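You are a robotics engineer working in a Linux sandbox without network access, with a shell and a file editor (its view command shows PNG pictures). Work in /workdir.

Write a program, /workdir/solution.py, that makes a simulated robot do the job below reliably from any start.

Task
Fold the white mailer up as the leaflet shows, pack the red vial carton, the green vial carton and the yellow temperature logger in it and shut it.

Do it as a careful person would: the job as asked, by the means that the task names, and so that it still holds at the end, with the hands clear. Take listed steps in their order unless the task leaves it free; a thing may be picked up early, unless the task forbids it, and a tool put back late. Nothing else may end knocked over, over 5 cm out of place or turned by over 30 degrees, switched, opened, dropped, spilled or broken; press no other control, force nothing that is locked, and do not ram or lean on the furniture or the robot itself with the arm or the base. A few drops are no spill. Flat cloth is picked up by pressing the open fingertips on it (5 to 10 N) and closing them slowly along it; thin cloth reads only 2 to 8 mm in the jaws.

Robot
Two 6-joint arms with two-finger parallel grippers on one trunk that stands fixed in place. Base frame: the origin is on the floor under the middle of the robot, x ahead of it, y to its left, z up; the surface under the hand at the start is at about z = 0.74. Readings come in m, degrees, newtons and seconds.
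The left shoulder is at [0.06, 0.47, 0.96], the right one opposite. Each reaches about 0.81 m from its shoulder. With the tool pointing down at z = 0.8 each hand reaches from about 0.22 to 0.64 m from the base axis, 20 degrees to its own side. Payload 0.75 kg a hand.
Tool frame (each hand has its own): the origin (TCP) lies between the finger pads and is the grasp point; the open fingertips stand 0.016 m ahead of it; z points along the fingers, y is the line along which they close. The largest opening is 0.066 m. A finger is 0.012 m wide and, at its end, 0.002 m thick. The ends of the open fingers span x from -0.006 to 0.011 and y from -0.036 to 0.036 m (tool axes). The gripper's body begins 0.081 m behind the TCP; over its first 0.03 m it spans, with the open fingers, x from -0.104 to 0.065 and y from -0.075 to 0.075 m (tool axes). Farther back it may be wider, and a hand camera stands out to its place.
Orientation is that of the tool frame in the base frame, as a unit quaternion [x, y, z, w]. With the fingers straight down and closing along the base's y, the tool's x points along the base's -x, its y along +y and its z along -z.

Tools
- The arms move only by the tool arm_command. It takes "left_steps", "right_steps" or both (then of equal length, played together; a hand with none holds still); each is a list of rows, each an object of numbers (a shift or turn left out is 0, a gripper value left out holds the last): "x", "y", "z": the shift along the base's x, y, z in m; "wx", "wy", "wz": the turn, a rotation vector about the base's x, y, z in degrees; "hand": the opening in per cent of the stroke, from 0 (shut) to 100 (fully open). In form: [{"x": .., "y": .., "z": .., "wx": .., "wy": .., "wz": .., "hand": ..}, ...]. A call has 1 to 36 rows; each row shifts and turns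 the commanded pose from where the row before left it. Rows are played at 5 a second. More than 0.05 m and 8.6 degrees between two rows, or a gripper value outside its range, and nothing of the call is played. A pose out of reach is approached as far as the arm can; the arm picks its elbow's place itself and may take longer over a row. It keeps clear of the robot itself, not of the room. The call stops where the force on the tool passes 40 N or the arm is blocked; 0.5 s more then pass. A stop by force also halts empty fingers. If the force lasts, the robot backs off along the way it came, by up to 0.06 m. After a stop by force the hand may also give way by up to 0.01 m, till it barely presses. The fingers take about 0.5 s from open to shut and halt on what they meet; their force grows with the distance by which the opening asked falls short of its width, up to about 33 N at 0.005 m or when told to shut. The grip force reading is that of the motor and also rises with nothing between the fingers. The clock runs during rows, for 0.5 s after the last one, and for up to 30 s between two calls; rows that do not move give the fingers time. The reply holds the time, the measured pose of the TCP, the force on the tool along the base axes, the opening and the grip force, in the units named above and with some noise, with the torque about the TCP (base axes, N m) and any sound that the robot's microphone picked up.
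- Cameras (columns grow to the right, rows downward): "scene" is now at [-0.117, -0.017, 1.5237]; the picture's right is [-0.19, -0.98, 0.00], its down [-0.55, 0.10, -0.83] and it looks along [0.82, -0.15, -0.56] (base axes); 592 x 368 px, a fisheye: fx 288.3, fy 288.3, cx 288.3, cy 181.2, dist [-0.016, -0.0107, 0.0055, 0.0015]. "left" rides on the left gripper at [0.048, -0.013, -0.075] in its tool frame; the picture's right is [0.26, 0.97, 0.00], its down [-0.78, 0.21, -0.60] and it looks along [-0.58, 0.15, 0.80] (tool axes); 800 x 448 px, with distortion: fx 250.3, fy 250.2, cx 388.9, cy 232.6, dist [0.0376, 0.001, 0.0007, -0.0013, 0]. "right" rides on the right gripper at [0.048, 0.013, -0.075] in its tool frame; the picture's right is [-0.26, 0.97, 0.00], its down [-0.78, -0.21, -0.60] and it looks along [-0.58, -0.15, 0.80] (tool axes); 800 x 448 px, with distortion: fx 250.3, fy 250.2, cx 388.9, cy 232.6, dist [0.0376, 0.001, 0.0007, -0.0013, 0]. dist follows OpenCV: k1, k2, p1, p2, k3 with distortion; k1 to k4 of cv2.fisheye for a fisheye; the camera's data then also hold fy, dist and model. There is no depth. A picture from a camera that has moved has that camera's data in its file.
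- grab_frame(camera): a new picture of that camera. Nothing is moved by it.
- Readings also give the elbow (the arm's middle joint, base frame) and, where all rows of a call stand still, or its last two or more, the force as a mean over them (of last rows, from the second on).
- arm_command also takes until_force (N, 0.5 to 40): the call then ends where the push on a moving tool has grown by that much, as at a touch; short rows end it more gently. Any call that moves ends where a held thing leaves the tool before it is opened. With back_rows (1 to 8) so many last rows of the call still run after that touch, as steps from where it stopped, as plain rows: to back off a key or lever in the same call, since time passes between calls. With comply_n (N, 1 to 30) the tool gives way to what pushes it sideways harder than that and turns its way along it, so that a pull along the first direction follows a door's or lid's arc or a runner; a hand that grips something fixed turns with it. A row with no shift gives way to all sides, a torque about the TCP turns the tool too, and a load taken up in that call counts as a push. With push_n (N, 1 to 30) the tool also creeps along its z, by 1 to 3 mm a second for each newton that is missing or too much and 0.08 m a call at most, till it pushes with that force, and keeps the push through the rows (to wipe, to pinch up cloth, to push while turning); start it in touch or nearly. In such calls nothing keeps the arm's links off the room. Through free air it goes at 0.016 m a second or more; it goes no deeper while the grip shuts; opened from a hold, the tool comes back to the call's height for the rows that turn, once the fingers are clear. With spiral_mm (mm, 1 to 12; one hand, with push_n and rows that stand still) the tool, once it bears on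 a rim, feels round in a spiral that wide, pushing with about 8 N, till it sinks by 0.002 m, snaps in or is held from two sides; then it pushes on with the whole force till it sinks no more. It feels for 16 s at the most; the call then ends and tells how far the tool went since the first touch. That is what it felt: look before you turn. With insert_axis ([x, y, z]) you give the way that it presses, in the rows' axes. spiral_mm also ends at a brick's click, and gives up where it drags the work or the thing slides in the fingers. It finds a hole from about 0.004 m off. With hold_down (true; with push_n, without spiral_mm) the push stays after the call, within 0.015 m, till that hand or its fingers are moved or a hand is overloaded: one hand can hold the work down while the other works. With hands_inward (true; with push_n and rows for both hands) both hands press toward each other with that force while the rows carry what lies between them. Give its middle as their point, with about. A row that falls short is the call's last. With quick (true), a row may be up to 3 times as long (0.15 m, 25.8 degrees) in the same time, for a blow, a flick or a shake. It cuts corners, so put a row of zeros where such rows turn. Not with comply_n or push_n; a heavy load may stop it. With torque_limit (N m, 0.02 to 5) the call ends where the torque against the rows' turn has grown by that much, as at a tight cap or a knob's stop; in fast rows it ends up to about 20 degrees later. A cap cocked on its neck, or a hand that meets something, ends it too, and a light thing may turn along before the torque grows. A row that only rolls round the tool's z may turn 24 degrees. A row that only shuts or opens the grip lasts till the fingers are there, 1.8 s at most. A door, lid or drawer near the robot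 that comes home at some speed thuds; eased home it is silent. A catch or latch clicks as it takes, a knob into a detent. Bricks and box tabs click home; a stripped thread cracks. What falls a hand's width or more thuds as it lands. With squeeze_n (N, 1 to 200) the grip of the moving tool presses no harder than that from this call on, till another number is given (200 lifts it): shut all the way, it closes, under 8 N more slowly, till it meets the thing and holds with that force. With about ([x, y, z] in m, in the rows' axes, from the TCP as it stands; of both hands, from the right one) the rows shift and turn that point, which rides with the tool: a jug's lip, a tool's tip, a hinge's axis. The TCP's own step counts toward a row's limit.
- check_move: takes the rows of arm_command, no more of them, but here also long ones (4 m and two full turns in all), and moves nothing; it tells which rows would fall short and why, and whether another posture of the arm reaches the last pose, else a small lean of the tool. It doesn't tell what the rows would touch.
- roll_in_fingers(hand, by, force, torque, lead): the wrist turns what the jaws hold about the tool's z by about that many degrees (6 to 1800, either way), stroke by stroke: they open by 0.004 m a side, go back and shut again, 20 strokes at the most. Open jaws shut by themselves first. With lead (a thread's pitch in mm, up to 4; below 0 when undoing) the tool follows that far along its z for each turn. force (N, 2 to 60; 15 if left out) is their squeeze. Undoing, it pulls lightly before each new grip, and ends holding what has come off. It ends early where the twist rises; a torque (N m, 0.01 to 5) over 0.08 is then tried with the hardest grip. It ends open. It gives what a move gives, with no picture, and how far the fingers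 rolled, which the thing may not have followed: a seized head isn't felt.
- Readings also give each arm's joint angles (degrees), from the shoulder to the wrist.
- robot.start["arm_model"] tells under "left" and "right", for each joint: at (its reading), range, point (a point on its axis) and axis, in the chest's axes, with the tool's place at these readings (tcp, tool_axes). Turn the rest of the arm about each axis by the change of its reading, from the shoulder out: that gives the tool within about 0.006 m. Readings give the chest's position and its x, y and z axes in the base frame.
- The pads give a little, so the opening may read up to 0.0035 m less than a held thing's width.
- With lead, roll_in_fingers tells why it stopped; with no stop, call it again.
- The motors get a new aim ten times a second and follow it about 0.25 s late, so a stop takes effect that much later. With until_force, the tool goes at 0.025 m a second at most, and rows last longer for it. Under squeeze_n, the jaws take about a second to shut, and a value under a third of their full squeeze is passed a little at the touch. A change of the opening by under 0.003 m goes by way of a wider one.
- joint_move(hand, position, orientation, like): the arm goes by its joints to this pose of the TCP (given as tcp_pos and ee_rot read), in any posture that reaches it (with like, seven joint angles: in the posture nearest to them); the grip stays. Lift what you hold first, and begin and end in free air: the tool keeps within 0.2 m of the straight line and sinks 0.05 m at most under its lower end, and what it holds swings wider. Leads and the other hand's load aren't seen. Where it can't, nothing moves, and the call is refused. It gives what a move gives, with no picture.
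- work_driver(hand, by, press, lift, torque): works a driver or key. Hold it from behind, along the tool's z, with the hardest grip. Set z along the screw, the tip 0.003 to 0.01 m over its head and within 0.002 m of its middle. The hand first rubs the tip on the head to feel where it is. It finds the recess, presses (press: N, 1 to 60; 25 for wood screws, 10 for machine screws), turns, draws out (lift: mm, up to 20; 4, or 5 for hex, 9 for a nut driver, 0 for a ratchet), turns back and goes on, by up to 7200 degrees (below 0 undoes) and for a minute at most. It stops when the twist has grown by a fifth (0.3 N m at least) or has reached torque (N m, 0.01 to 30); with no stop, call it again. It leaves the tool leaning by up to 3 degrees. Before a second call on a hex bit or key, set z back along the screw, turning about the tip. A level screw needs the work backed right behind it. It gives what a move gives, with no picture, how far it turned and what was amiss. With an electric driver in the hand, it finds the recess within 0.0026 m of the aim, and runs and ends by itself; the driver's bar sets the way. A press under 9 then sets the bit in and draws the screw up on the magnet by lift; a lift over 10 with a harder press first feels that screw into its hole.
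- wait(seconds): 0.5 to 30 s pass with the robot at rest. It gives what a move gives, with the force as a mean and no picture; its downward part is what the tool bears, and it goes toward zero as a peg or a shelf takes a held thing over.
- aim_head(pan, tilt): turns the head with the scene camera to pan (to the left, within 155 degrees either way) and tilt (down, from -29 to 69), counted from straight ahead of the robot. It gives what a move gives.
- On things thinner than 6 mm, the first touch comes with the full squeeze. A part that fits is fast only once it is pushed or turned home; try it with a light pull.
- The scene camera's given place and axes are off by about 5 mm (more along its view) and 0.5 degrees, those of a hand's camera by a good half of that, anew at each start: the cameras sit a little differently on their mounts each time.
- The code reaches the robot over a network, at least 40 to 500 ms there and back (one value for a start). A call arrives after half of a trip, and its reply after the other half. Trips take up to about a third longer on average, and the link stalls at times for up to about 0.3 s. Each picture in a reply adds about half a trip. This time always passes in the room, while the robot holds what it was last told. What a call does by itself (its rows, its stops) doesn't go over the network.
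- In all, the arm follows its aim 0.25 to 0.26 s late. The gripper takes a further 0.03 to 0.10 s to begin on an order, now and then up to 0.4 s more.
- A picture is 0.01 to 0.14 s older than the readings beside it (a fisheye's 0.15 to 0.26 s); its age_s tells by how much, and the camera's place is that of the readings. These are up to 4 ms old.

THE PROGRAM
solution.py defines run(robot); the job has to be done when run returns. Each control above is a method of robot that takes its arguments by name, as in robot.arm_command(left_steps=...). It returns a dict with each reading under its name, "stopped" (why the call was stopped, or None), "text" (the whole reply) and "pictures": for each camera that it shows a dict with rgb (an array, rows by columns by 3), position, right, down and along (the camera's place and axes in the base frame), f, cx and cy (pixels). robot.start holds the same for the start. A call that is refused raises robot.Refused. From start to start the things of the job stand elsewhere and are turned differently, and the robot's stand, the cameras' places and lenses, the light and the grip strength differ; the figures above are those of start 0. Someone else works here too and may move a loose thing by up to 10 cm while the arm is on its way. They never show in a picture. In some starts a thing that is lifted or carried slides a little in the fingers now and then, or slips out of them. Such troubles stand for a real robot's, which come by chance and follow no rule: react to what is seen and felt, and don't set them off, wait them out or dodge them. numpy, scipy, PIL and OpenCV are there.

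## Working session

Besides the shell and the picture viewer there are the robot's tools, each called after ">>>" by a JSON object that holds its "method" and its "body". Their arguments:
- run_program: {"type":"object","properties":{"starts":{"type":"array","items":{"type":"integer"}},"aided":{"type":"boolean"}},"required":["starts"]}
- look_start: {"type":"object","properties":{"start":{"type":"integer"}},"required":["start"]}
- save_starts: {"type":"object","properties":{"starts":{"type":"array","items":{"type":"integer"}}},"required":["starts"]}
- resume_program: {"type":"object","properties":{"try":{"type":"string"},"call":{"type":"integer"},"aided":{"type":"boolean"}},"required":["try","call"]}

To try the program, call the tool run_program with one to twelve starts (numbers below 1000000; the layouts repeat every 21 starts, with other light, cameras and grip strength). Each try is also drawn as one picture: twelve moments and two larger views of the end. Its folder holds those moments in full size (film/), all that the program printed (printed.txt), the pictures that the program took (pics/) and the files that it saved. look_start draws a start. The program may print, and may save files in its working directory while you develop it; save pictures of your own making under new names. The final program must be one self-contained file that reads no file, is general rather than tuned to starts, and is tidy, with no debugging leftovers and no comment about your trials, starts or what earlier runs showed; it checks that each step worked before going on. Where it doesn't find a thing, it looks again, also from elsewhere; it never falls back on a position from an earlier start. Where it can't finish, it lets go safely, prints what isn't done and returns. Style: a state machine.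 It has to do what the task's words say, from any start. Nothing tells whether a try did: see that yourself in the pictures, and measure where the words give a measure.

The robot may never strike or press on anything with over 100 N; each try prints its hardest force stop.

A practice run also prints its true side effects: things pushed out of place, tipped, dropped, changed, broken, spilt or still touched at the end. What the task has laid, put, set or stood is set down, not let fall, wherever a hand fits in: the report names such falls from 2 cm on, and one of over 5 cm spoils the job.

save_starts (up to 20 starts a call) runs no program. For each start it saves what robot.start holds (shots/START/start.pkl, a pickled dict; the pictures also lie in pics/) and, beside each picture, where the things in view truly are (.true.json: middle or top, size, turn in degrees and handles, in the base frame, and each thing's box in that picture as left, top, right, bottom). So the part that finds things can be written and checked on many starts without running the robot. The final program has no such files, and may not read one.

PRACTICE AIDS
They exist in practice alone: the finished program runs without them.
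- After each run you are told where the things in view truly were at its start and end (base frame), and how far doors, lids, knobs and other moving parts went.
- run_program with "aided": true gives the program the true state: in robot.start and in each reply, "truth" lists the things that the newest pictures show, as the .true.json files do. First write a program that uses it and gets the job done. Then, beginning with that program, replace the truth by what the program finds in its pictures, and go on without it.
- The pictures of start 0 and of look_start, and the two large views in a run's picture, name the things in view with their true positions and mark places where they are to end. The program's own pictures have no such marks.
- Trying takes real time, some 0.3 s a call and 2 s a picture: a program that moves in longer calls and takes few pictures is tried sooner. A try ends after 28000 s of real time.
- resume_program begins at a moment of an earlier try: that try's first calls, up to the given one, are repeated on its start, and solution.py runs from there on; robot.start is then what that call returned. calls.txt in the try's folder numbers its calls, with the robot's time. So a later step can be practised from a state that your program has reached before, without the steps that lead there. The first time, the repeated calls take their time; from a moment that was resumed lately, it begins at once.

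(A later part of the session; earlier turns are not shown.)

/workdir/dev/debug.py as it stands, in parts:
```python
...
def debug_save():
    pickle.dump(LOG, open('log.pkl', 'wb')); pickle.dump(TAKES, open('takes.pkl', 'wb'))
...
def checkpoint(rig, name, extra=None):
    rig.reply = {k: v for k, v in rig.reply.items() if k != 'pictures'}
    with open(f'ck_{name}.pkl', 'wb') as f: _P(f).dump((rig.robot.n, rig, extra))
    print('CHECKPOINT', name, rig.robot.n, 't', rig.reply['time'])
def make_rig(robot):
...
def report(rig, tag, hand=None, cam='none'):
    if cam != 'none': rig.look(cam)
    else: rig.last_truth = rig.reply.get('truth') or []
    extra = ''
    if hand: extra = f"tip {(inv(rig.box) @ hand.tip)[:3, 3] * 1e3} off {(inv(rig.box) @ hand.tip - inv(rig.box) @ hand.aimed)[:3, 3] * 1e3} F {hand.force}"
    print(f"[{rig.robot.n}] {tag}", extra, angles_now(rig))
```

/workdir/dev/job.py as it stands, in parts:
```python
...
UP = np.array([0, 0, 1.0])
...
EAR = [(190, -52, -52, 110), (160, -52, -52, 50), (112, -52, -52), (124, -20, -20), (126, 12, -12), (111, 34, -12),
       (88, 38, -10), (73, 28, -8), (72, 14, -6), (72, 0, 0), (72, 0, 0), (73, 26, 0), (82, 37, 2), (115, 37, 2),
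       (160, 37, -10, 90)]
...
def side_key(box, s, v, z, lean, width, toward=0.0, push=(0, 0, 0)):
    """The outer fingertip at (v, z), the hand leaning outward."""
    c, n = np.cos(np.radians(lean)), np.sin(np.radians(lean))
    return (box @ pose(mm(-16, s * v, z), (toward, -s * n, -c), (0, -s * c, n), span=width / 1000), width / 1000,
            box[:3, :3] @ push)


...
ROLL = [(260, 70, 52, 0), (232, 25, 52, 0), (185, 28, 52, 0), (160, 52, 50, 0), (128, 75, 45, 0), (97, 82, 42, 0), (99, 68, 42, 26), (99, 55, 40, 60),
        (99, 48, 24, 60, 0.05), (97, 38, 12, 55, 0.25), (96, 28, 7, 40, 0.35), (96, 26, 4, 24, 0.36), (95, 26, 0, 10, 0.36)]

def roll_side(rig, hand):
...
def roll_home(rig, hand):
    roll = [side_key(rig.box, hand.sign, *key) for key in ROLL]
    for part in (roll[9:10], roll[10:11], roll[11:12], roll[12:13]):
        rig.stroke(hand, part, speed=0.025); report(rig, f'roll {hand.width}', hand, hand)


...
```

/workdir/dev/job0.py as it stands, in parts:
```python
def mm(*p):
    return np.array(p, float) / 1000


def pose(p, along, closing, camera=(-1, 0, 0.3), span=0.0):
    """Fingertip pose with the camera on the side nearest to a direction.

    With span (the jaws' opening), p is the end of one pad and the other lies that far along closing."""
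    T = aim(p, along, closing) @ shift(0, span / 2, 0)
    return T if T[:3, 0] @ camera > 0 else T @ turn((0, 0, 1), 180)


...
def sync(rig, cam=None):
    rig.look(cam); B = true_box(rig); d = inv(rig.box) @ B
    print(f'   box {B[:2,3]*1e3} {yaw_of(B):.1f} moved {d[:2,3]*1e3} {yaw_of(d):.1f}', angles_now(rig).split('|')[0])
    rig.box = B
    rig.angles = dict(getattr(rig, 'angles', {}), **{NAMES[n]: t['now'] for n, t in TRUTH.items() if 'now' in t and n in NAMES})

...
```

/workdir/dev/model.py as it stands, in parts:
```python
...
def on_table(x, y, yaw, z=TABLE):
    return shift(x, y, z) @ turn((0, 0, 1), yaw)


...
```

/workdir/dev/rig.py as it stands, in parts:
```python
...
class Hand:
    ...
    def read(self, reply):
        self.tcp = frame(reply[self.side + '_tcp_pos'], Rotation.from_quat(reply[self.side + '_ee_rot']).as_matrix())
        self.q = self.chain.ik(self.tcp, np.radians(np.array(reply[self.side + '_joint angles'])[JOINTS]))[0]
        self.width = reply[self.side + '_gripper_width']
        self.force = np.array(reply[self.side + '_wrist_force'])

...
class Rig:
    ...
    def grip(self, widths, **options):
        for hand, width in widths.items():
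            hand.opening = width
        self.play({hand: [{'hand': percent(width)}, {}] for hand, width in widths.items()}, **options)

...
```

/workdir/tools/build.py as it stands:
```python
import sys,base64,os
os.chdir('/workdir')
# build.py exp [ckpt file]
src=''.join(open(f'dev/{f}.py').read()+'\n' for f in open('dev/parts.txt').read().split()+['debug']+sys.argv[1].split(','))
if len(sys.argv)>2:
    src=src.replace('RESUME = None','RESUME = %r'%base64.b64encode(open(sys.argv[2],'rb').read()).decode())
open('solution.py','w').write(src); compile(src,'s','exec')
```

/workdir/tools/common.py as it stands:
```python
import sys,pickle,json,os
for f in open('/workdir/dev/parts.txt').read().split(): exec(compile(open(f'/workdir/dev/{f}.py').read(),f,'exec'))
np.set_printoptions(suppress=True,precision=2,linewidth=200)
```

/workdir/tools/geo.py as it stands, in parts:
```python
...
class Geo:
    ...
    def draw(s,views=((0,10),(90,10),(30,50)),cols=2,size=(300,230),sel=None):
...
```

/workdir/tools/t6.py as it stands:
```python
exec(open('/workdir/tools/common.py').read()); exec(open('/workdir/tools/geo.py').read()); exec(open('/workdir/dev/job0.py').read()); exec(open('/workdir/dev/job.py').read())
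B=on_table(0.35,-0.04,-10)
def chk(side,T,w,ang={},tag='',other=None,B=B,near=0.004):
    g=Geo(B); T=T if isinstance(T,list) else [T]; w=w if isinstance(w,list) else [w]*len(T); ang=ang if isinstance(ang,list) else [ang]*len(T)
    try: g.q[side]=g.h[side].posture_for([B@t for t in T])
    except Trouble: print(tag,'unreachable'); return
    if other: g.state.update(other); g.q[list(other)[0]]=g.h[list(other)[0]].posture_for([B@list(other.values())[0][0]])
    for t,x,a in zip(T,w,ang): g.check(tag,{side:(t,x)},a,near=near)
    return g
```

```bash
cd /workdir && python3 tools/build.py job0,job,e4 runs/053_start0/ck_slid.pkl && cat tools/geo.py tools/mont.py
```

```text
# offline geometry checks: exec after common.py
from scipy.spatial import cKDTree, ConvexHull
ST=pickle.load(open('/workdir/shots/0/start.pkl','rb'))
def _box(x,y,z): return np.array([(a,b,c) for a in x for b in y for c in z],float)
SECT=[(.016,.002,-.002,.0085),(-.005,.010,-.009,.013),(-.022,.018,-.015,.017),(-.045,.026,-.025,.022),(-.078,.028,-.03,.025)]
def gripper_parts(side,w):
    P={}
    for s in(-1,1):
        for i,(a,b) in enumerate(zip(SECT,SECT[1:])):
            P[f'f{"+" if s>0 else "-"}{i}']=np.array([(x,s*(w/2+t),z) for z,T,x0,x1 in(a,b) for x in(x0,x1) for t in(0,T)])
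    o=-.013 if side=='left' else .013
    P['rail']=_box((-.035,.02),(-.075,.075),(-.078,-.11)); P['cam']=_box((.03,.065),(o-.025,o+.025),(-.075,-.105))
    P['dummy']=np.r_[_box((-.06,-.104),(-.025,.025),(-.09,)),_box((-.04,-.11),(-.025,.025),(-.15,))]
    P['wrist']=_box((-.03,.03),(-.035,.035),(-.11,-.22))
    return P
def _surf(V,d=0.003):
    H=ConvexHull(V,qhull_options='QJ'); out=[]
    for t in H.simplices:
        a,b,c=V[t]; n=int(max(np.linalg.norm(b-a),np.linalg.norm(c-a),np.linalg.norm(c-b))/d)+1
        i,j=np.meshgrid(np.arange(n+1),np.arange(n+1)); k=i+j<=n
        out.append(a+np.outer(i[k]/n,b-a)+np.outer(j[k]/n,c-a))
    out=np.vstack(out); return out[np.unique(np.round(out/d*1.5),axis=0,return_index=True)[1]]
_C={}
def cloud(side,w):
    k=(side,round(w,3))
    if k not in _C: _C[k]={n:_surf(V,0.0015 if n[-1]=='0' else 0.004) for n,V in gripper_parts(side,w).items()}
    return _C[k]
def panel_dist(P,name,angles,B):
    X=apply(inv(B@folded(name,angles)),P); poly=PANELS[name][3]
    a=poly; b=np.roll(poly,-1,0); e=b-a
    t=np.clip(((X[:,None,:2]-a)*e).sum(2)/(e*e).sum(1),0,1); d=np.linalg.norm(X[:,None,:2]-a-t[...,None]*e,axis=2).min(1)
    cr=e[:,0]*(X[:,None,1]-a[:,1])-e[:,1]*(X[:,None,0]-a[:,0]); ins=(cr>=0).all(1)|(cr<=0).all(1)
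    h=np.abs(X[:,2]-CARD/2)-CARD/2
    return np.where(ins,np.where(h<0.0008,-np.maximum(d,1e-4),h),np.hypot(d,np.maximum(h,0))).min()
class Geo:
    def __init__(s,B):
        s.B=B; s.h={k:Hand(k,ST) for k in SIDES}; s.q={k:s.h[k].q for k in SIDES}; s.frames=[]; s.state={}
    def check(s,tag,poses,angles,near=0.004,draw=True,quiet=False):
        """poses: side -> (tip pose in box frame, width)"""
        s.state.update(poses); out=[tag]; allp={}; solids=[]
        for k,(T,w) in s.state.items():
            T=s.B@T; q,miss=s.h[k].joints_for(T,s.q[k]); s.q[k]=q; tool=T@inv(TIP)
            C={n:apply(tool,V) for n,V in cloud(k,w).items()}
            _,pts,_=s.h[k].chain.links(q)
            arm=pts[2]+np.outer(np.linspace(0,1,40),pts[4]-pts[2])
            allp[k]=np.vstack(list(C.values())); solids+=[(apply(tool,V),(70,70,150) if k=='left' else (70,130,70)) for V in gripper_parts(k,w).values()]
            if k not in poses: continue
            body=np.vstack([v for n,v in C.items() if n[0]!='f']); A=allp[k]; low=A[(A[:,2]>0.79)&(A[:,2]<0.92)]
            m=f"{k[0].upper()} q{np.degrees(q).round().astype(int)}"
            if miss>0.001: m+=f' MISS {miss*1e3:.0f}'
            if body[:,2].min()<TABLE+0.02: m+=f' bodyz {(body[:,2].min()-TABLE)*1e3:.0f}'
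            if A[:,2].min()<TABLE-0.0005: m+=f' TABLE {(A[:,2].min()-TABLE)*1e3:.0f}'
            if len(low) and low[:,0].min()<0.19: m+=f' deck {low[:,0].min()*1e3:.0f}'
            if ((arm[:,2]<0.94)&(arm[:,0]<0.21)).any(): m+=' ARMDECK'
            for p in PANELS:
                if panel_dist(A[::7],p,angles,s.B)>0.02: continue
                hits={n:panel_dist(V,p,angles,s.B) for n,V in C.items()}; hits={n:d for n,d in hits.items() if d<near}
                if hits: n=min(hits,key=hits.get); m+=f" [{p}:{n} {hits[n]*1e3:.0f}]"
            out.append(m)
        if len(allp)==2:
            d=cKDTree(allp['left']).query(allp['right'][::2])[0].min()
            if d<0.04: out.append(f'HANDS {d*1e3:.0f}')
        if not quiet: print(' '.join(out))
        if draw: s.frames.append((tag,solids,dict(angles)))
    def draw(s,views=((0,10),(90,10),(30,50)),cols=2,size=(300,230),sel=None):
        ims=[]
        for tag,solids,angles in (s.frames if sel is None else [s.frames[i] for i in sel]):
            row=[]
            for az,el in views:
                az,el=np.radians([az,el]); f=np.array([np.cos(az)*np.cos(el),np.sin(az)*np.cos(el),-np.sin(el)]); r=unit(cross(f,(0,0,1))); u=cross(r,f)
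                W,H=size; im=np.full((H,W,3),110,np.uint8); zb=np.full((H,W),9.); c=s.B[:3,3]+(0.01,0,0.07); k=W/0.5; tris=[]
                for p in PANELS:
                    V=apply(s.B@folded(p,angles),np.c_[PANELS[p][3],np.full(len(PANELS[p][3]),CARD/2)]); tris.append((V,(235,240,240),True))
                for V,col in solids:
                    for t in ConvexHull(V,qhull_options='QJ').simplices: tris.append((V[t],col,False))
                yy,xx=np.mgrid[:H,:W]
                for V,col,line in tris:
                    X=np.c_[W/2+k*(V-c)@r,H/2-k*(V-c)@u,(V-c)@f]; m=np.zeros((H,W),np.uint8); cv2.fillPoly(m,[np.round(X[:,:2]).astype(np.int32)],1)
                    if line: cv2.polylines(m,[np.round(X[:,:2]).astype(np.int32)],True,2)
                    i=m>0; co=np.linalg.lstsq(np.c_[X[:,:2],np.ones(len(X))],X[:,2],rcond=None)[0]
                    z=np.clip(co[0]*xx[i]+co[1]*yy[i]+co[2],X[:,2].min(),X[:,2].max()); ok=z<zb[i]+(0.001 if line else 0)
                    n=cross(V[1]-V[0],V[2]-V[0]); n=n/(np.linalg.norm(n)+1e-12); sh=0.6+0.4*abs(n@unit((.3,.5,.8)))
                    I,J=yy[i][ok],xx[i][ok]; zb[I,J]=z[ok]; im[I,J]=np.where((m[I,J]==2)[:,None],30,np.array(col)*sh)
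                row.append(im)
            row=np.hstack(row); cv2.putText(row,tag,(3,14),0,0.5,(0,255,255),1); ims.append(row)
        while len(ims)%cols: ims.append(ims[0]*0)
        cv2.imwrite('/workdir/v/a.png',np.vstack([np.hstack(ims[i:i+cols]) for i in range(0,len(ims),cols)]))
def mm(*p): return np.array(p,float)/1000
import cv2,numpy as np,glob,sys,os
# usage: mont.py rundir pattern/list cols scale
d=sys.argv[1]; sel=sys.argv[2]; cols=int(sys.argv[3]); sc=float(sys.argv[4])
f=sorted(glob.glob(d+'/pics/*.png'))
f=[n for n in f if not os.path.basename(n).startswith('000')]
if sel!='all':
    if sel in('left','right','scene'): f=[n for n in f if sel in os.path.basename(n)]
    else: f=[f[i] for i in eval(sel)]
W,H=int(800*sc),int(448*sc); a=[]
for n in f:
    im=cv2.imread(n)
    if 'scene' in n: im=im[120:300,140:460]
    else: im=im[::-1,::-1]
    im=cv2.resize(im,(W,H),interpolation=cv2.INTER_AREA if im.shape[1]>W else cv2.INTER_CUBIC)
    cv2.putText(im,os.path.basename(n)[:-4],(3,14),0,0.5,(0,255,255),1); a.append(im)
while len(a)%cols: a.append(a[0]*0)
cv2.imwrite('v/a.png',np.vstack([np.hstack(a[i:i+cols]) for i in range(0,len(a),cols)]))
```

>>> {"method": "resume_program", "body": {"try": "053_start0", "call": 205, "aided": true}}

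```text
start 0: the program ran to its end; ended at 353 s after 66 calls; force stops 0; side effects: mailer is still touched; picture: runs/055_start0/film.png
truly, at the start (base frame, m): white mailer middle [0.323, -0.028, 0.741], turned -106.0 degrees; red vial carton middle [0.319, 0.277, 0.756], turned -115.0 degrees; white mailer inside top [0.327, -0.029, 0.743], turned -106.0 degrees; green vial carton middle [0.436, 0.258, 0.756], turned -93.0 degrees; yellow temperature logger middle [0.35, -0.436, 0.749], turned -130.0 degrees; white mailer left wall top middle [0.367, 0.126, 0.741], turned to 0.0 degrees (shut 90.0, open 0.0); white mailer left outer wall middle [0.358, 0.092, 0.741], turned to -0.0 degrees (shut 90.0, open 0.0); white mailer left front ear middle [0.274, 0.105, 0.741], turned to -0.0 degrees (shut 90.0, open 0.0); white mailer left inner wall middle [0.377, 0.159, 0.741], turned to 0.0 degrees (shut 90.0, open 0.0); white mailer right back ear middle [0.372, -0.16, 0.741], turned to 0.0 degrees (shut 90.0, open 0.0); white mailer right outer wall middle [0.288, -0.148, 0.741], turned to -0.0 degrees (shut 90.0, open 0.0); white mailer right wall top middle [0.278, -0.181, 0.741], turned to 0.0 degrees (shut 90.0, open 0.0); white mailer left back ear middle [0.435, 0.058, 0.741], turned to 0.0 degrees (shut 90.0, open 0.0); white mailer right inner wall middle [0.269, -0.214, 0.741], turned to 0.0 degrees (shut 90.0, open 0.0); white mailer back wall middle [0.405, -0.051, 0.741], turned to -0.0 degrees (shut 90.0, open 0.0); white mailer front wall middle [0.241, -0.004, 0.741], turned to 0.0 degrees (shut 90.0, open 0.0)
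truly, at the end (base frame, m): white mailer middle [0.395, -0.043, 0.741], turned -96.0 degrees; red vial carton middle [0.319, 0.277, 0.756], turned -115.0 degrees; white mailer inside top [0.399, -0.043, 0.743], turned -96.0 degrees; green vial carton middle [0.436, 0.258, 0.756], turned -93.0 degrees; yellow temperature logger middle [0.35, -0.436, 0.749], turned -130.0 degrees; white mailer left front ear middle [0.375, 0.049, 0.771], turned to 90.6 degrees (shut 90.0, open 0.0); white mailer left back ear middle [0.439, 0.056, 0.772], turned to 58.8 degrees (shut 90.0, open 0.0); white mailer back wall middle [0.449, -0.048, 0.773], turned to 89.9 degrees (shut 90.0, open 0.0); white mailer front wall middle [0.342, -0.037, 0.773], turned to 91.2 degrees (shut 90.0, open 0.0); white mailer left outer wall middle [0.408, 0.082, 0.742], turned to 0.0 degrees (shut 90.0, open 0.0); white mailer right lid wing middle [0.475, -0.157, 0.841], turned to 1.2 degrees (shut 90.0, open 0.0); white mailer right back ear middle [0.416, -0.135, 0.772], turned to 90.7 degrees (shut 90.0, open 0.0); white mailer right wall top middle [0.378, -0.202, 0.742], turned to 0.7 degrees (shut 90.0, open 0.0); white mailer right inner wall middle [0.375, -0.236, 0.743], turned to 0.5 degrees (shut 90.0, open 0.0); white mailer left wall top middle [0.411, 0.116, 0.742], turned to 0.6 degrees (shut 90.0, open 0.0); white mailer right outer wall middle [0.382, -0.167, 0.742], turned to 0.2 degrees (shut 90.0, open 0.0)
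truly, parts that move: white mailer left wall top turns from 90 (shut) to 0 (open) degrees: 0 at the start, 0 to 0.6 on the way, 0.6 at the end; white mailer left outer wall turns from 90 (shut) to 0 (open) degrees: -0 at the start, -0 to 0.1 on the way, 0 at the end; white mailer left front ear turns from 90 (shut) to 0 (open) degrees: -0 at the start, -38 to 172 on the way, 90.6 at the end; white mailer left inner wall turns from 90 (shut) to 0 (open) degrees: 0 at the start, 0 to 0 on the way, -0 at the end; white mailer right back ear turns from 90 (shut) to 0 (open) degrees: 0 at the start, -37.8 to 172 on the way, 90.7 at the end; white mailer right outer wall turns from 90 (shut) to 0 (open) degrees: -0 at the start, -0 to 0.2 on the way, 0.2 at the end; white mailer right wall top turns from 90 (shut) to 0 (open) degrees: 0 at the start, 0 to 1 on the way, 0.7 at the end; white mailer left back ear turns from 90 (shut) to 0 (open) degrees: 0 at the start, -37.8 to 114.4 on the way, 58.8 at the end
84 Rfront ear=-38 Lfront ear=91 lid=-45 | box 389 -42 0 -3 t0
   box [389.2 -41.9] -2.8 moved [ 1.3 -2. ] -0.5 front=88 back=84 Rfront ear=-38 Lfront ear=91 lid=-45 
[229] half tip [ 41.6 112.5  34.8] off [-0.7  1.5 -6.5] F [10.  -2.9 -9.4] Lback ear=60 back=89 front=88 Lfront ear=91 Lwing=8 Rfront ear=-38 lid=-45 | box 389 -42 0 -3 t0
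[231] flat tip [60.6 83.  36.4] off [ 7.3 11.  -5.1] F [-9.5 13.2  6.8] Lback ear=114 front=88 back=83 Lwing=8 Lfront ear=91 Rfront ear=-38 lid=-45 | box 391 -44 0 -4 t0
[233] off tip [ 38.2 160.8  85.5] off [-0.7  0.8 -5.7] F [ 8.4 -4.6 -7.9] back=88 front=88 Lback ear=59 Rfront ear=-38 Lwing=8 Lfront ear=91 lid=-45 | box 394 -45 0 -6 t0
   box [393.9 -45.3] -6.4 moved [ 4.9 -3.2] -3.6 back=88 front=88 Lback ear=59 Rfront ear=-38 Lwing=8 Lfront ear=91 lid=-45 
[249] in 0.0508 tip [ 2.9 41.   1.9] off [ 2.9  3.  -2.6] F [ 5.5 -6.8 18.6] Lfront ear=91 Lback ear=59 back=87 front=88 lid=-45 Lwing=8 Rfront ear=-38 | box 395 -44 0 -6 t0
   box [394.8 -43.9] -6.2 moved [0.7 1.5] 0.1 Lfront ear=91 Lback ear=59 back=87 front=88 lid=-45 Lwing=8 Rback ear=-38 Rfront ear=-38 
CHECKPOINT lears 250 t 322.2
[255] half tip [ -42.9 -111.8   39.6] off [-0.6 -0.8 -1.7] F [-6.1 -4.1  5.7] Lfront ear=91 Lback ear=59 front=91 back=87 Rback ear=-38 lid=-45 | box 395 -43 0 -6 t0
[257] flat tip [-50.3 -72.1  40.3] off [ 3.  -0.1 -1.2] F [ 8.6  4.2 -4.5] Lfront ear=91 Lback ear=59 back=87 front=90 Rback ear=-38 lid=-45 | box 397 -43 0 -5 t0
[259] off tip [ -38.6 -159.3   91.1] off [ 0.3  0.7 -0.1] F [ 6.2  3.4 -8.2] Lfront ear=91 Lback ear=59 front=92 back=87 Rfront ear=91 lid=-45 | box 397 -43 0 -5 t0
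   box [396.7 -42.8] -5.2 moved [1.8 1.3] 1.1 Lfront ear=91 Lback ear=59 front=92 back=87 Rfront ear=91 lid=-45 
[265] half tip [  44.4 -112.9   38.1] off [ 2.1 -1.9 -3.2] F [ 7.8  0.3 -8.4] Rback ear=69 Lfront ear=91 Lback ear=59 back=90 front=92 Rfront ear=91 | box 397 -43 0 -5 t0
[267] flat tip [ 58.4 -78.9  37.1] off [ 5.1 -6.9 -4.4] F [-8.5 -9.2  5.4] Rback ear=172 Lfront ear=91 Lback ear=59 Rwing=9 back=90 front=92 Rfront ear=91 lid=-44 | box 400 -40 0 -3 t0
[269] off tip [  39.4 -160.2   89. ] off [ 0.5 -0.2 -2.3] F [ 8.   3.4 -8.6] Lfront ear=91 Lback ear=59 back=90 front=91 Rback ear=91 | box 395 -43 0 -6 t0
   box [394.9 -42.8] -5.9 moved [-1.8 -0.2] -0.8 Lfront ear=91 Lback ear=59 back=90 front=91 Rback ear=91 
   box [394.9 -42.8] -5.9 moved [0. 0.] -0.0 Lfront ear=91 Lback ear=59 back=90 front=91 Rback ear=91 
CHECKPOINT ears 271 t 352.1
```

```bash
cd /workdir && ls runs/055_start0/pics | head -30; head -c 1500 runs/055_start0/printed.txt; python3 tools/mont.py runs/055_start0 all 3 0.6
```

```text
243_scene.json
243_scene.png
252_right.json
252_right.png
253_scene.json
253_scene.png
257_scene.json
257_scene.png
259_scene.json
259_scene.png
261_left.json
261_left.png
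262_left.json
262_left.png
267_scene.json
267_scene.png
269_scene.json
269_scene.png
271_left.json
271_left.png
272_left.json
272_left.png
288_left.json
288_left.png
289_scene.json
289_scene.png
294_scene.json
294_scene.png
296_scene.json
296_scene.png
[214] in 0.0508 tip [  0.6 -26.5   1.9] off [ 0.6 -1.5 -2.6] F [-5.8 -3.5 16.4] front=92 back=84 Lfront ear=-38 Rfront ear=-38 Rback ear=-38 Lback ear=-38 Lwing=8 | box 388 -40 0 -2 t0
   box [388.  -39.9] -2.3 moved [-1.2  0.1] -0.3 front=92 back=84 Lfront ear=-38 Rfront ear=-38 Lback ear=-38 Lwing=8 lid=-45 
[219] half tip [-42.8 111.7  38.8] off [-0.5  0.7 -2.5] F [-5.8  5.4  6. ] Lfront ear=50 front=92 back=84 Rfront ear=-38 Lback ear=-38 lid=-45 | box 389 -42 0 -3 t0
[221] flat tip [-49.9  73.5  39. ] off [ 3.4  1.5 -2.5] F [ 9.8 -5.6 -4.5] Lfront ear=172 front=88 back=84 Rfront ear=-38 Lback ear=-38 lid=-45 | box 389 -42 0 -3 t0
[223] off tip [-39.3 160.2  88.3] off [-0.3  0.2 -3. ] F [ 6.6 -4.5 -8.8] front=88 back=84 Rfront ear=-38 Lfront ear=91 lid=-45 | box 389 -42 0 -3 t0
   box [389.2 -41.9] -2.8 moved [ 1.3 -2. ] -0.5 front=88 back=84 Rfront ear=-38 Lfront ear=91 lid=-45 
[229] half tip [ 41.6 112.5  34.8] off [-0.7  1.5 -6.5] F [10.  -2.9 -9.4] Lback ear=60 back=89 front=88 Lfront ear=91 Lwing=8 Rfront ear=-38 lid=-45 | box 389 -42 0 -3 t0
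[231] flat tip [60.6 83.  36.4] off [ 7.3 11.  -5.1] F [-9.5 13.2  6.8] Lback ear=114 front=88 back=83 Lwing=8 Lfront ear=91 Rfront ear=-38 lid=-45 | box 391 -44 0 -4 t0
[233] off tip [ 38.2 160.8  85.5] off [-0.7  0.8 -5.7] F [ 8.4 -4.6 -7.9] back=88 front=88 Lback ear=59 Rfront ear=-38 Lwing=8 Lfront ear=91 lid=-45 | box 394 -45 0 -6 t0
   box [393.9 -45.3] -6.4 moved [ 4.9 -3.2] -3.6 back=88 front=88 Lback ear=59 Rfront ear=
```

View /workdir/v/a.png

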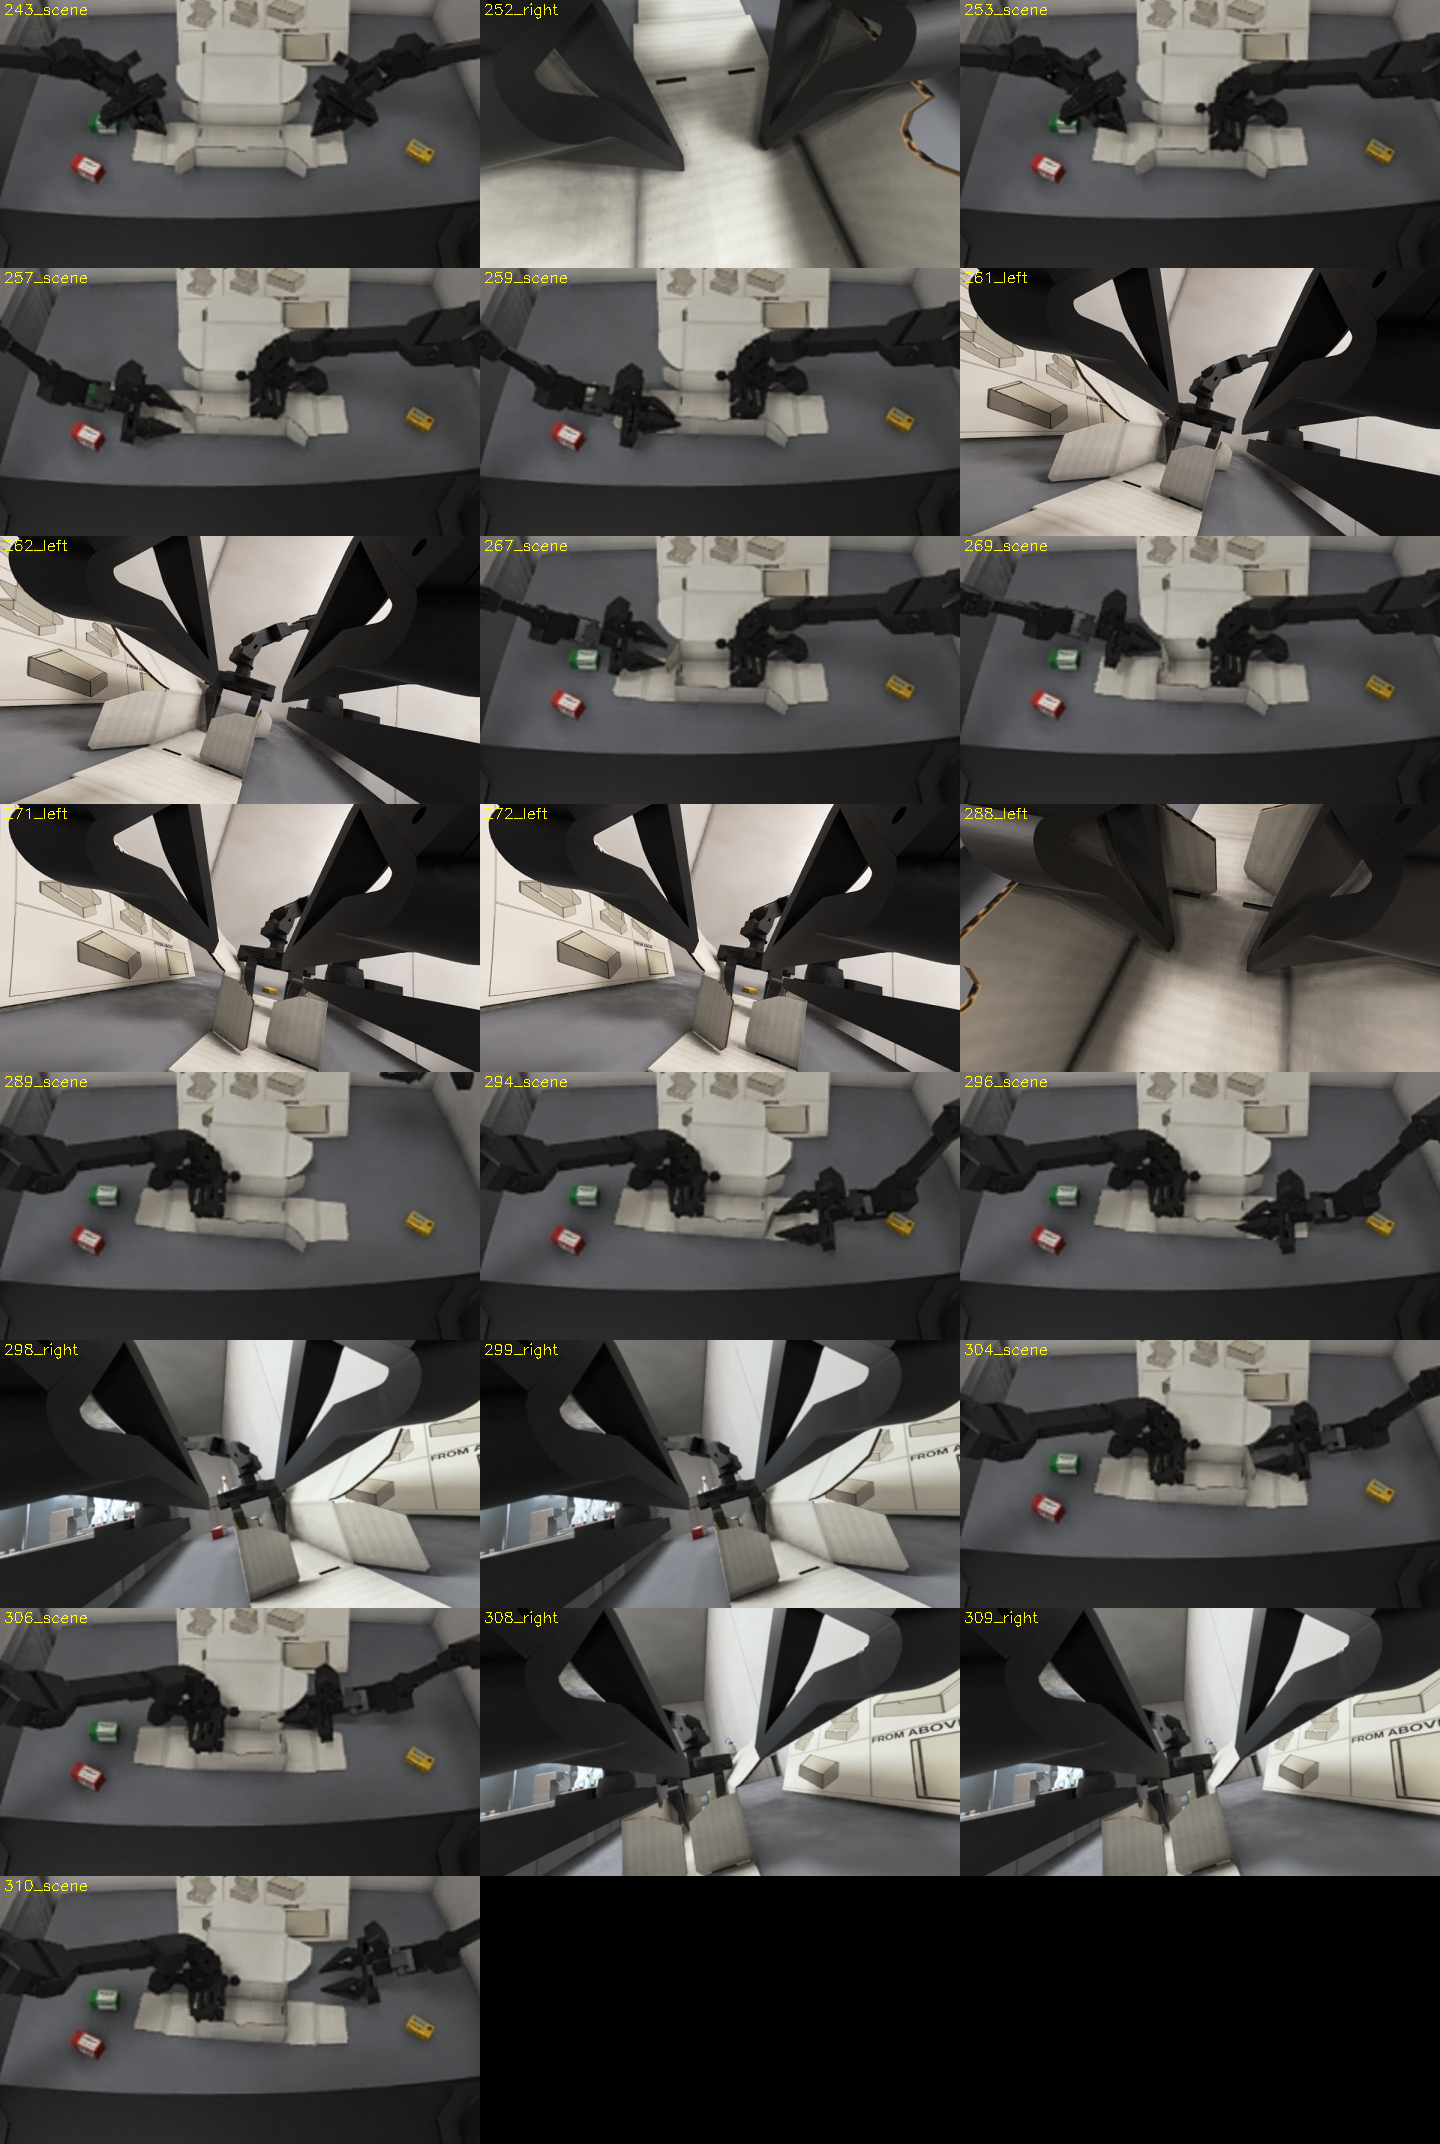

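```bash
cd /workdir
python3 - <<'EOF'
import re
s=open('/workdir/dev/job.py').read()
s=s.replace("pose(mm(-16, s * v, z), (toward, -s * n, -c)","pose(mm(0, s * v, z), (toward, -s * n, -c)")
s=s.replace("""(99, 48, 24, 60, 0.05), (97, 38, 12, 55, 0.25), (96, 28, 7, 40, 0.35), (96, 26, 4, 24, 0.36), (95, 26, 0, 10, 0.36)]""","""(99, 48, 24, 60), (97, 38, 12, 55), (96, 28, 7, 40), (96, 26, 4, 24), (95, 26, 0, 10)]""")
open('/workdir/dev/job.py','w').write(s)
EOF
cat > tools/t7.py <<'EOF'
exec(open('/workdir/tools/t6.py').read())
B=on_table(0.395,-0.043,-6)
I=np.eye(4)
E={'back':90,'front':91,'lid':-45,'right front ear':91,'right back ear':91}
K=[side_key(I,-1,*k) for k in ROLL]
A=[(36,0,-19),(36,0,-19),(45,0,-19),(60,0,0),(80,0,0),(90,0,0),(90,15,15),(90,40,40),(90,50,50),(90,60,60),(90,70,70),(90,80,85),(90,90,90)]
H={'left':(pose(mm(0,38,2),(0,-0.25,-1),(1,0,0),UP),0.051)}
g=chk('right',[k[0] for k in K],[k[1] for k in K],[dict(E,**{'right outer':a,'right top':b,'right inner':c}) for a,b,c in A],'',B=B,near=0.004,other=H)
g.draw(views=((0,5),(90,10)),cols=2,sel=range(5,13))
EOF
python3 tools/t7.py
```

```text
 R q[  0  22 133  77  54 -59]
 R q[  5  32 131  87  51 -68]
 R q[ 14  32 128  93  48 -65]
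 R q[ 19  27 127  90  44 -55]
 R q[ 26  23 122  80  38 -37]
 R q[ 31  23 117  73  34 -24] [right inner:f+0 1]
 R q[ 32  24 116  73  34 -24] [right inner:f+0 -25]
 R q[ 34  26 113  68  32 -17]
 R q[ 40  28 103  30  35  23]
 R q[44 33 94 11 44 42] [right outer:f-0 2] HANDS 30
 R q[45 36 92  6 47 47] [right outer:f-0 1] [right inner:f+0 -16] HANDS 20
 R q[45 37 91  3 49 49] [right outer:f-0 1] [right inner:f+0 3] HANDS 21
 R q[46 38 89  0 53 52] [right front ear:f+0 3] [right back ear:f+0 3] [right outer:f-0 -32] [right top:f+2 1] [right inner:f+0 -30] HANDS 18
```

View /workdir/v/a.png

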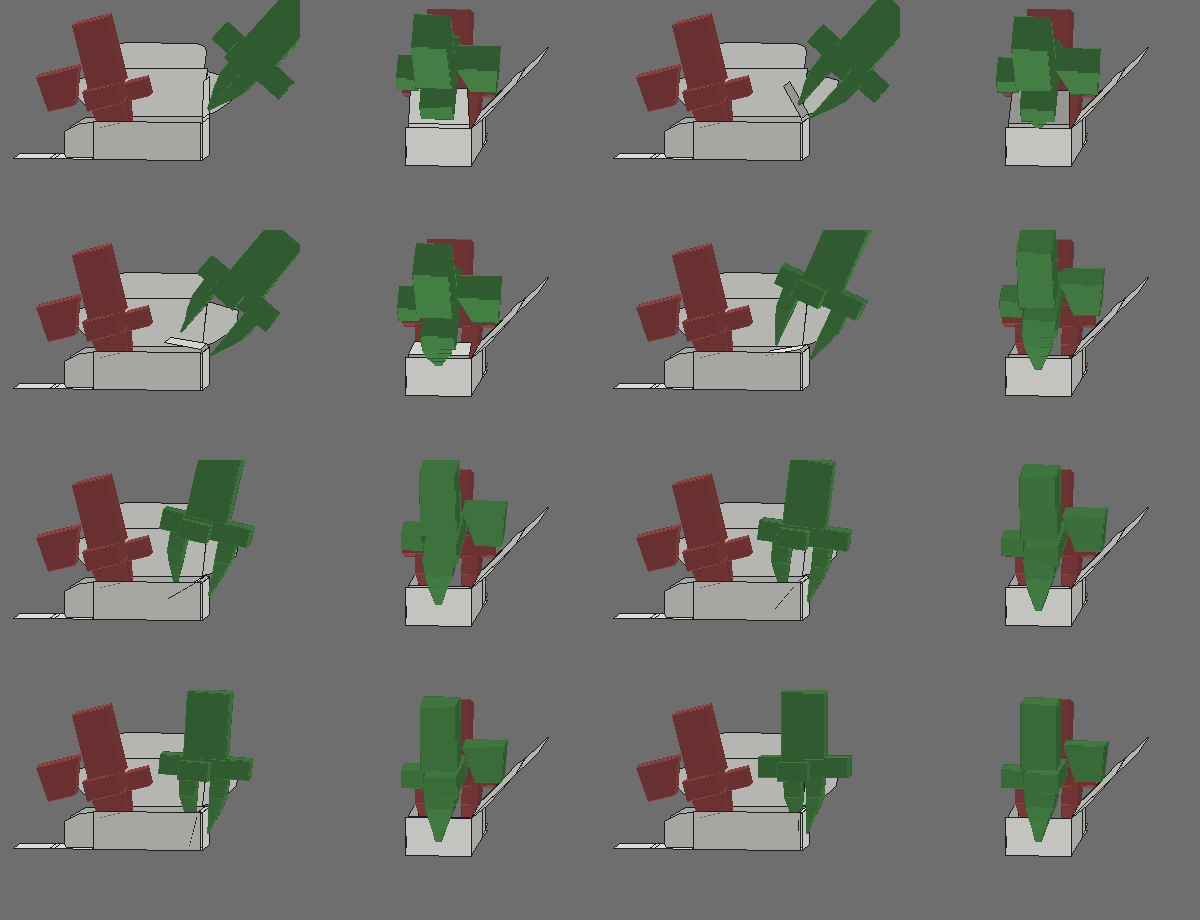

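```bash
cd /workdir && cat > dev/e4.py <<'EOF'
def run(robot):
  try:
    rig,_=make_rig(robot); L,R=rig.left,rig.right
    roll_side(rig,R); sync(rig,R)
    checkpoint(rig,'over')
    roll_home(rig,R)
    rig.grip({R:0.03}); report(rig,'open',R,R); report(rig,'L',L,L)
  finally: debug_save()
EOF
python3 tools/build.py job0,job,e4 runs/055_start0/ck_ears.pkl
```

```text
(no output)
```

>>> {"method": "resume_program", "body": {"try": "055_start0", "call": 271, "aided": true}}

```text
start 0: the program ran to its end; ended at 399 s after 40 calls; force stops 0; side effects: mailer is still touched; mailer right inner is still touched; picture: runs/056_start0/film.png
truly, at the start (base frame, m): white mailer middle [0.323, -0.028, 0.741], turned -106.0 degrees; red vial carton middle [0.319, 0.277, 0.756], turned -115.0 degrees; white mailer inside top [0.327, -0.029, 0.743], turned -106.0 degrees; green vial carton middle [0.436, 0.258, 0.756], turned -93.0 degrees; yellow temperature logger middle [0.35, -0.436, 0.749], turned -130.0 degrees; white mailer left wall top middle [0.367, 0.126, 0.741], turned to 0.0 degrees (shut 90.0, open 0.0); white mailer left outer wall middle [0.358, 0.092, 0.741], turned to -0.0 degrees (shut 90.0, open 0.0); white mailer left front ear middle [0.274, 0.105, 0.741], turned to -0.0 degrees (shut 90.0, open 0.0); white mailer left inner wall middle [0.377, 0.159, 0.741], turned to 0.0 degrees (shut 90.0, open 0.0); white mailer right back ear middle [0.372, -0.16, 0.741], turned to 0.0 degrees (shut 90.0, open 0.0); white mailer right outer wall middle [0.288, -0.148, 0.741], turned to -0.0 degrees (shut 90.0, open 0.0); white mailer right wall top middle [0.278, -0.181, 0.741], turned to 0.0 degrees (shut 90.0, open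 0.0); white mailer left back ear middle [0.435, 0.058, 0.741], turned to 0.0 degrees (shut 90.0, open 0.0); white mailer right inner wall middle [0.269, -0.214, 0.741], turned to 0.0 degrees (shut 90.0, open 0.0); white mailer back wall middle [0.405, -0.051, 0.741], turned to -0.0 degrees (shut 90.0, open 0.0); white mailer front wall middle [0.241, -0.004, 0.741], turned to 0.0 degrees (shut 90.0, open 0.0)
truly, at the end (base frame, m): white mailer middle [0.399, -0.037, 0.741], turned -95.0 degrees; red vial carton middle [0.319, 0.277, 0.756], turned -115.0 degrees; white mailer inside top [0.403, -0.037, 0.743], turned -95.0 degrees; green vial carton middle [0.436, 0.258, 0.756], turned -93.0 degrees; yellow temperature logger middle [0.35, -0.436, 0.749], turned -130.0 degrees; white mailer right inner wall middle [0.391, -0.115, 0.781], turned to 124.2 degrees (shut 90.0, open 0.0); white mailer right outer wall middle [0.39, -0.13, 0.773], turned to 89.7 degrees (shut 90.0, open 0.0); white mailer right wall top middle [0.39, -0.128, 0.807], turned to 35.6 degrees (shut 90.0, open 0.0); white mailer right front ear middle [0.361, -0.124, 0.771], turned to 89.5 degrees (shut 90.0, open 0.0); white mailer left front ear middle [0.378, 0.055, 0.771], turned to 90.4 degrees (shut 90.0, open 0.0); white mailer left back ear middle [0.443, 0.062, 0.772], turned to 58.7 degrees (shut 90.0, open 0.0); white mailer back wall middle [0.453, -0.042, 0.773], turned to 88.2 degrees (shut 90.0, open 0.0); white mailer front wall middle [0.346, -0.032, 0.773], turned to 91.2 degrees (shut 90.0, open 0.0); white mailer left outer wall middle [0.41, 0.088, 0.742], turned to 0.7 degrees (shut 90.0, open 0.0); white mailer right lid wing middle [0.483, -0.15, 0.84], turned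 to 1.1 degrees (shut 90.0, open 0.0); white mailer left wall top middle [0.413, 0.122, 0.742], turned to 0.3 degrees (shut 90.0, open 0.0)
truly, parts that move: white mailer left wall top turns from 90 (shut) to 0 (open) degrees: 0 at the start, 0 to 0.6 on the way, 0.3 at the end; white mailer left outer wall turns from 90 (shut) to 0 (open) degrees: -0 at the start, -0 to 0.8 on the way, 0.7 at the end; white mailer left front ear turns from 90 (shut) to 0 (open) degrees: -0 at the start, -38 to 172 on the way, 90.4 at the end; white mailer left inner wall turns from 90 (shut) to 0 (open) degrees: 0 at the start, 0 to 0 on the way, -0 at the end; white mailer right back ear turns from 90 (shut) to 0 (open) degrees: 0 at the start, -37.8 to 172 on the way, 90.5 at the end; white mailer right outer wall turns from 90 (shut) to 0 (open) degrees: -0 at the start, -0 to 90.6 on the way, 89.7 at the end; white mailer right wall top turns from 90 (shut) to 0 (open) degrees: 0 at the start, -0.1 to 43 on the way, 35.6 at the end; white mailer left back ear turns from 90 (shut) to 0 (open) degrees: 0 at the start, -37.8 to 114.4 on the way, 58.7 at the end
4   42. ] off [ 0.1 -5.7 -5.3] F [-5.7 -8.5  1. ] Rinner=36 Lfront ear=90 Rwall top=13 back=88 front=91 Rback ear=91 Rfront ear=91 | box 397 -37 0 -6 t0
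[287] top tip [  -3.2 -161.6   42.3] off [-3.2 -1.8 -5. ] F [-8.7 -7.4  0.6] Rinner=33 Rwall top=12 Lfront ear=90 Router=7 back=88 front=91 Rfront ear=91 Rback ear=91 | box 397 -37 0 -6 t0
   box [397.2 -36.7] -5.9 moved [1.6 6.3] 0.0 Lfront ear=90 Lback ear=59 back=88 front=91 Rinner=25 Rwall top=3 lid=-46 Lwing=8 
CHECKPOINT lifted 289 t 375.9
[293] roll 0.0 tip [  0.2 -98.8  79.3] off [ 0.2 -1.8 -2.7] F [-6.6 -6.9  3.7] Rinner=25 Rwall top=4 Lfront ear=90 Router=87 Rfront ear=91 back=88 front=91 lid=-46 | box 398 -37 0 -6 t0
[295] roll 0.0595 tip [  0.8 -78.2  72.5] off [ 0.8 -2.1 -1.7] F [-7.2 -8.2  4.3] Rwall top=14 Rinner=49 Lfront ear=90 Router=90 Rfront ear=91 Lback ear=59 back=88 front=91 | box 398 -37 0 -6 t0
[297] roll 0.0595 tip [  0.3 -73.1  59.4] off [ 0.3 -1.5 -0.8] F [-7.5 -7.5  3.2] Rinner=71 Rwall top=18 Router=90 Lfront ear=90 Rfront ear=91 Lback ear=59 back=88 front=91 | box 398 -37 0 -6 t0
   box [397.5 -37.1] -5.9 moved [ 0.4 -0.3] 0.0 Rinner=72 Rwall top=18 Router=90 Lfront ear=90 Rfront ear=91 Lback ear=59 back=88 front=91 
CHECKPOINT over 298 t 388.4
[300] roll 0.0566 tip [ -0.2 -71.1  41.8] off [-0.2 -1.  -1.9] F [-7.3 -8.4  4.4] Rinner=98 Rwall top=16 Router=90 Rfront ear=91 Lfront ear=90 Lback ear=59 back=88 front=91 | box 398 -37 0 -6 t0
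[302] roll 0.0434 tip [  0.6 -79.   29.3] off [ 0.6 -2.8 -1.1] F [-6.8 -7.6  3.6] Rinner=123 Router=87 Rwall top=13 Rfront ear=90 Lfront ear=90 Lback ear=59 back=88 front=91 | box 398 -37 0 -6 t0
<303> stopped in row 3 (right hand): the held thing left the tool; the commanded pose is now the measured one
[306] roll 0.0247 tip [  0.7 -85.5  26. ] off [ 0.7 -1.5 -0.8] F [-3.5 -6.5  5.2] Rinner=134 Router=90 Rwall top=22 Rfront ear=90 Lfront ear=90 Lback ear=59 back=88 front=91 | box 399 -37 0 -5 t0
[308] roll 0.0131 tip [  0.4 -90.7  25.1] off [ 0.4 -0.7 -0.9] F [-7.2 -7.9  2.6] Rinner=129 Router=91 Rwall top=43 Rfront ear=90 Lfront ear=90 back=88 front=91 lid=-46 | box 399 -37 0 -5 t0
[310] open tip [ -0.2 -90.5  25. ] off [-0.2 -0.5 -1. ] F [-2.4 -3.8  3.1] Rinner=124 Router=90 Rwall top=36 Rfront ear=90 Lfront ear=90 back=88 front=91 lid=-46 | box 399 -37 0 -5 t0
[311] L tip [ 3.3 38.2  1.7] off [ 5.7  8.8 -2.8] F [ 2.1  1.7 21.8] Rinner=124 Router=90 Rwall top=36 Rfront ear=90 Lfront ear=90 Lback ear=59 back=88 front=91 | box 399 -37 0 -5 t0
```

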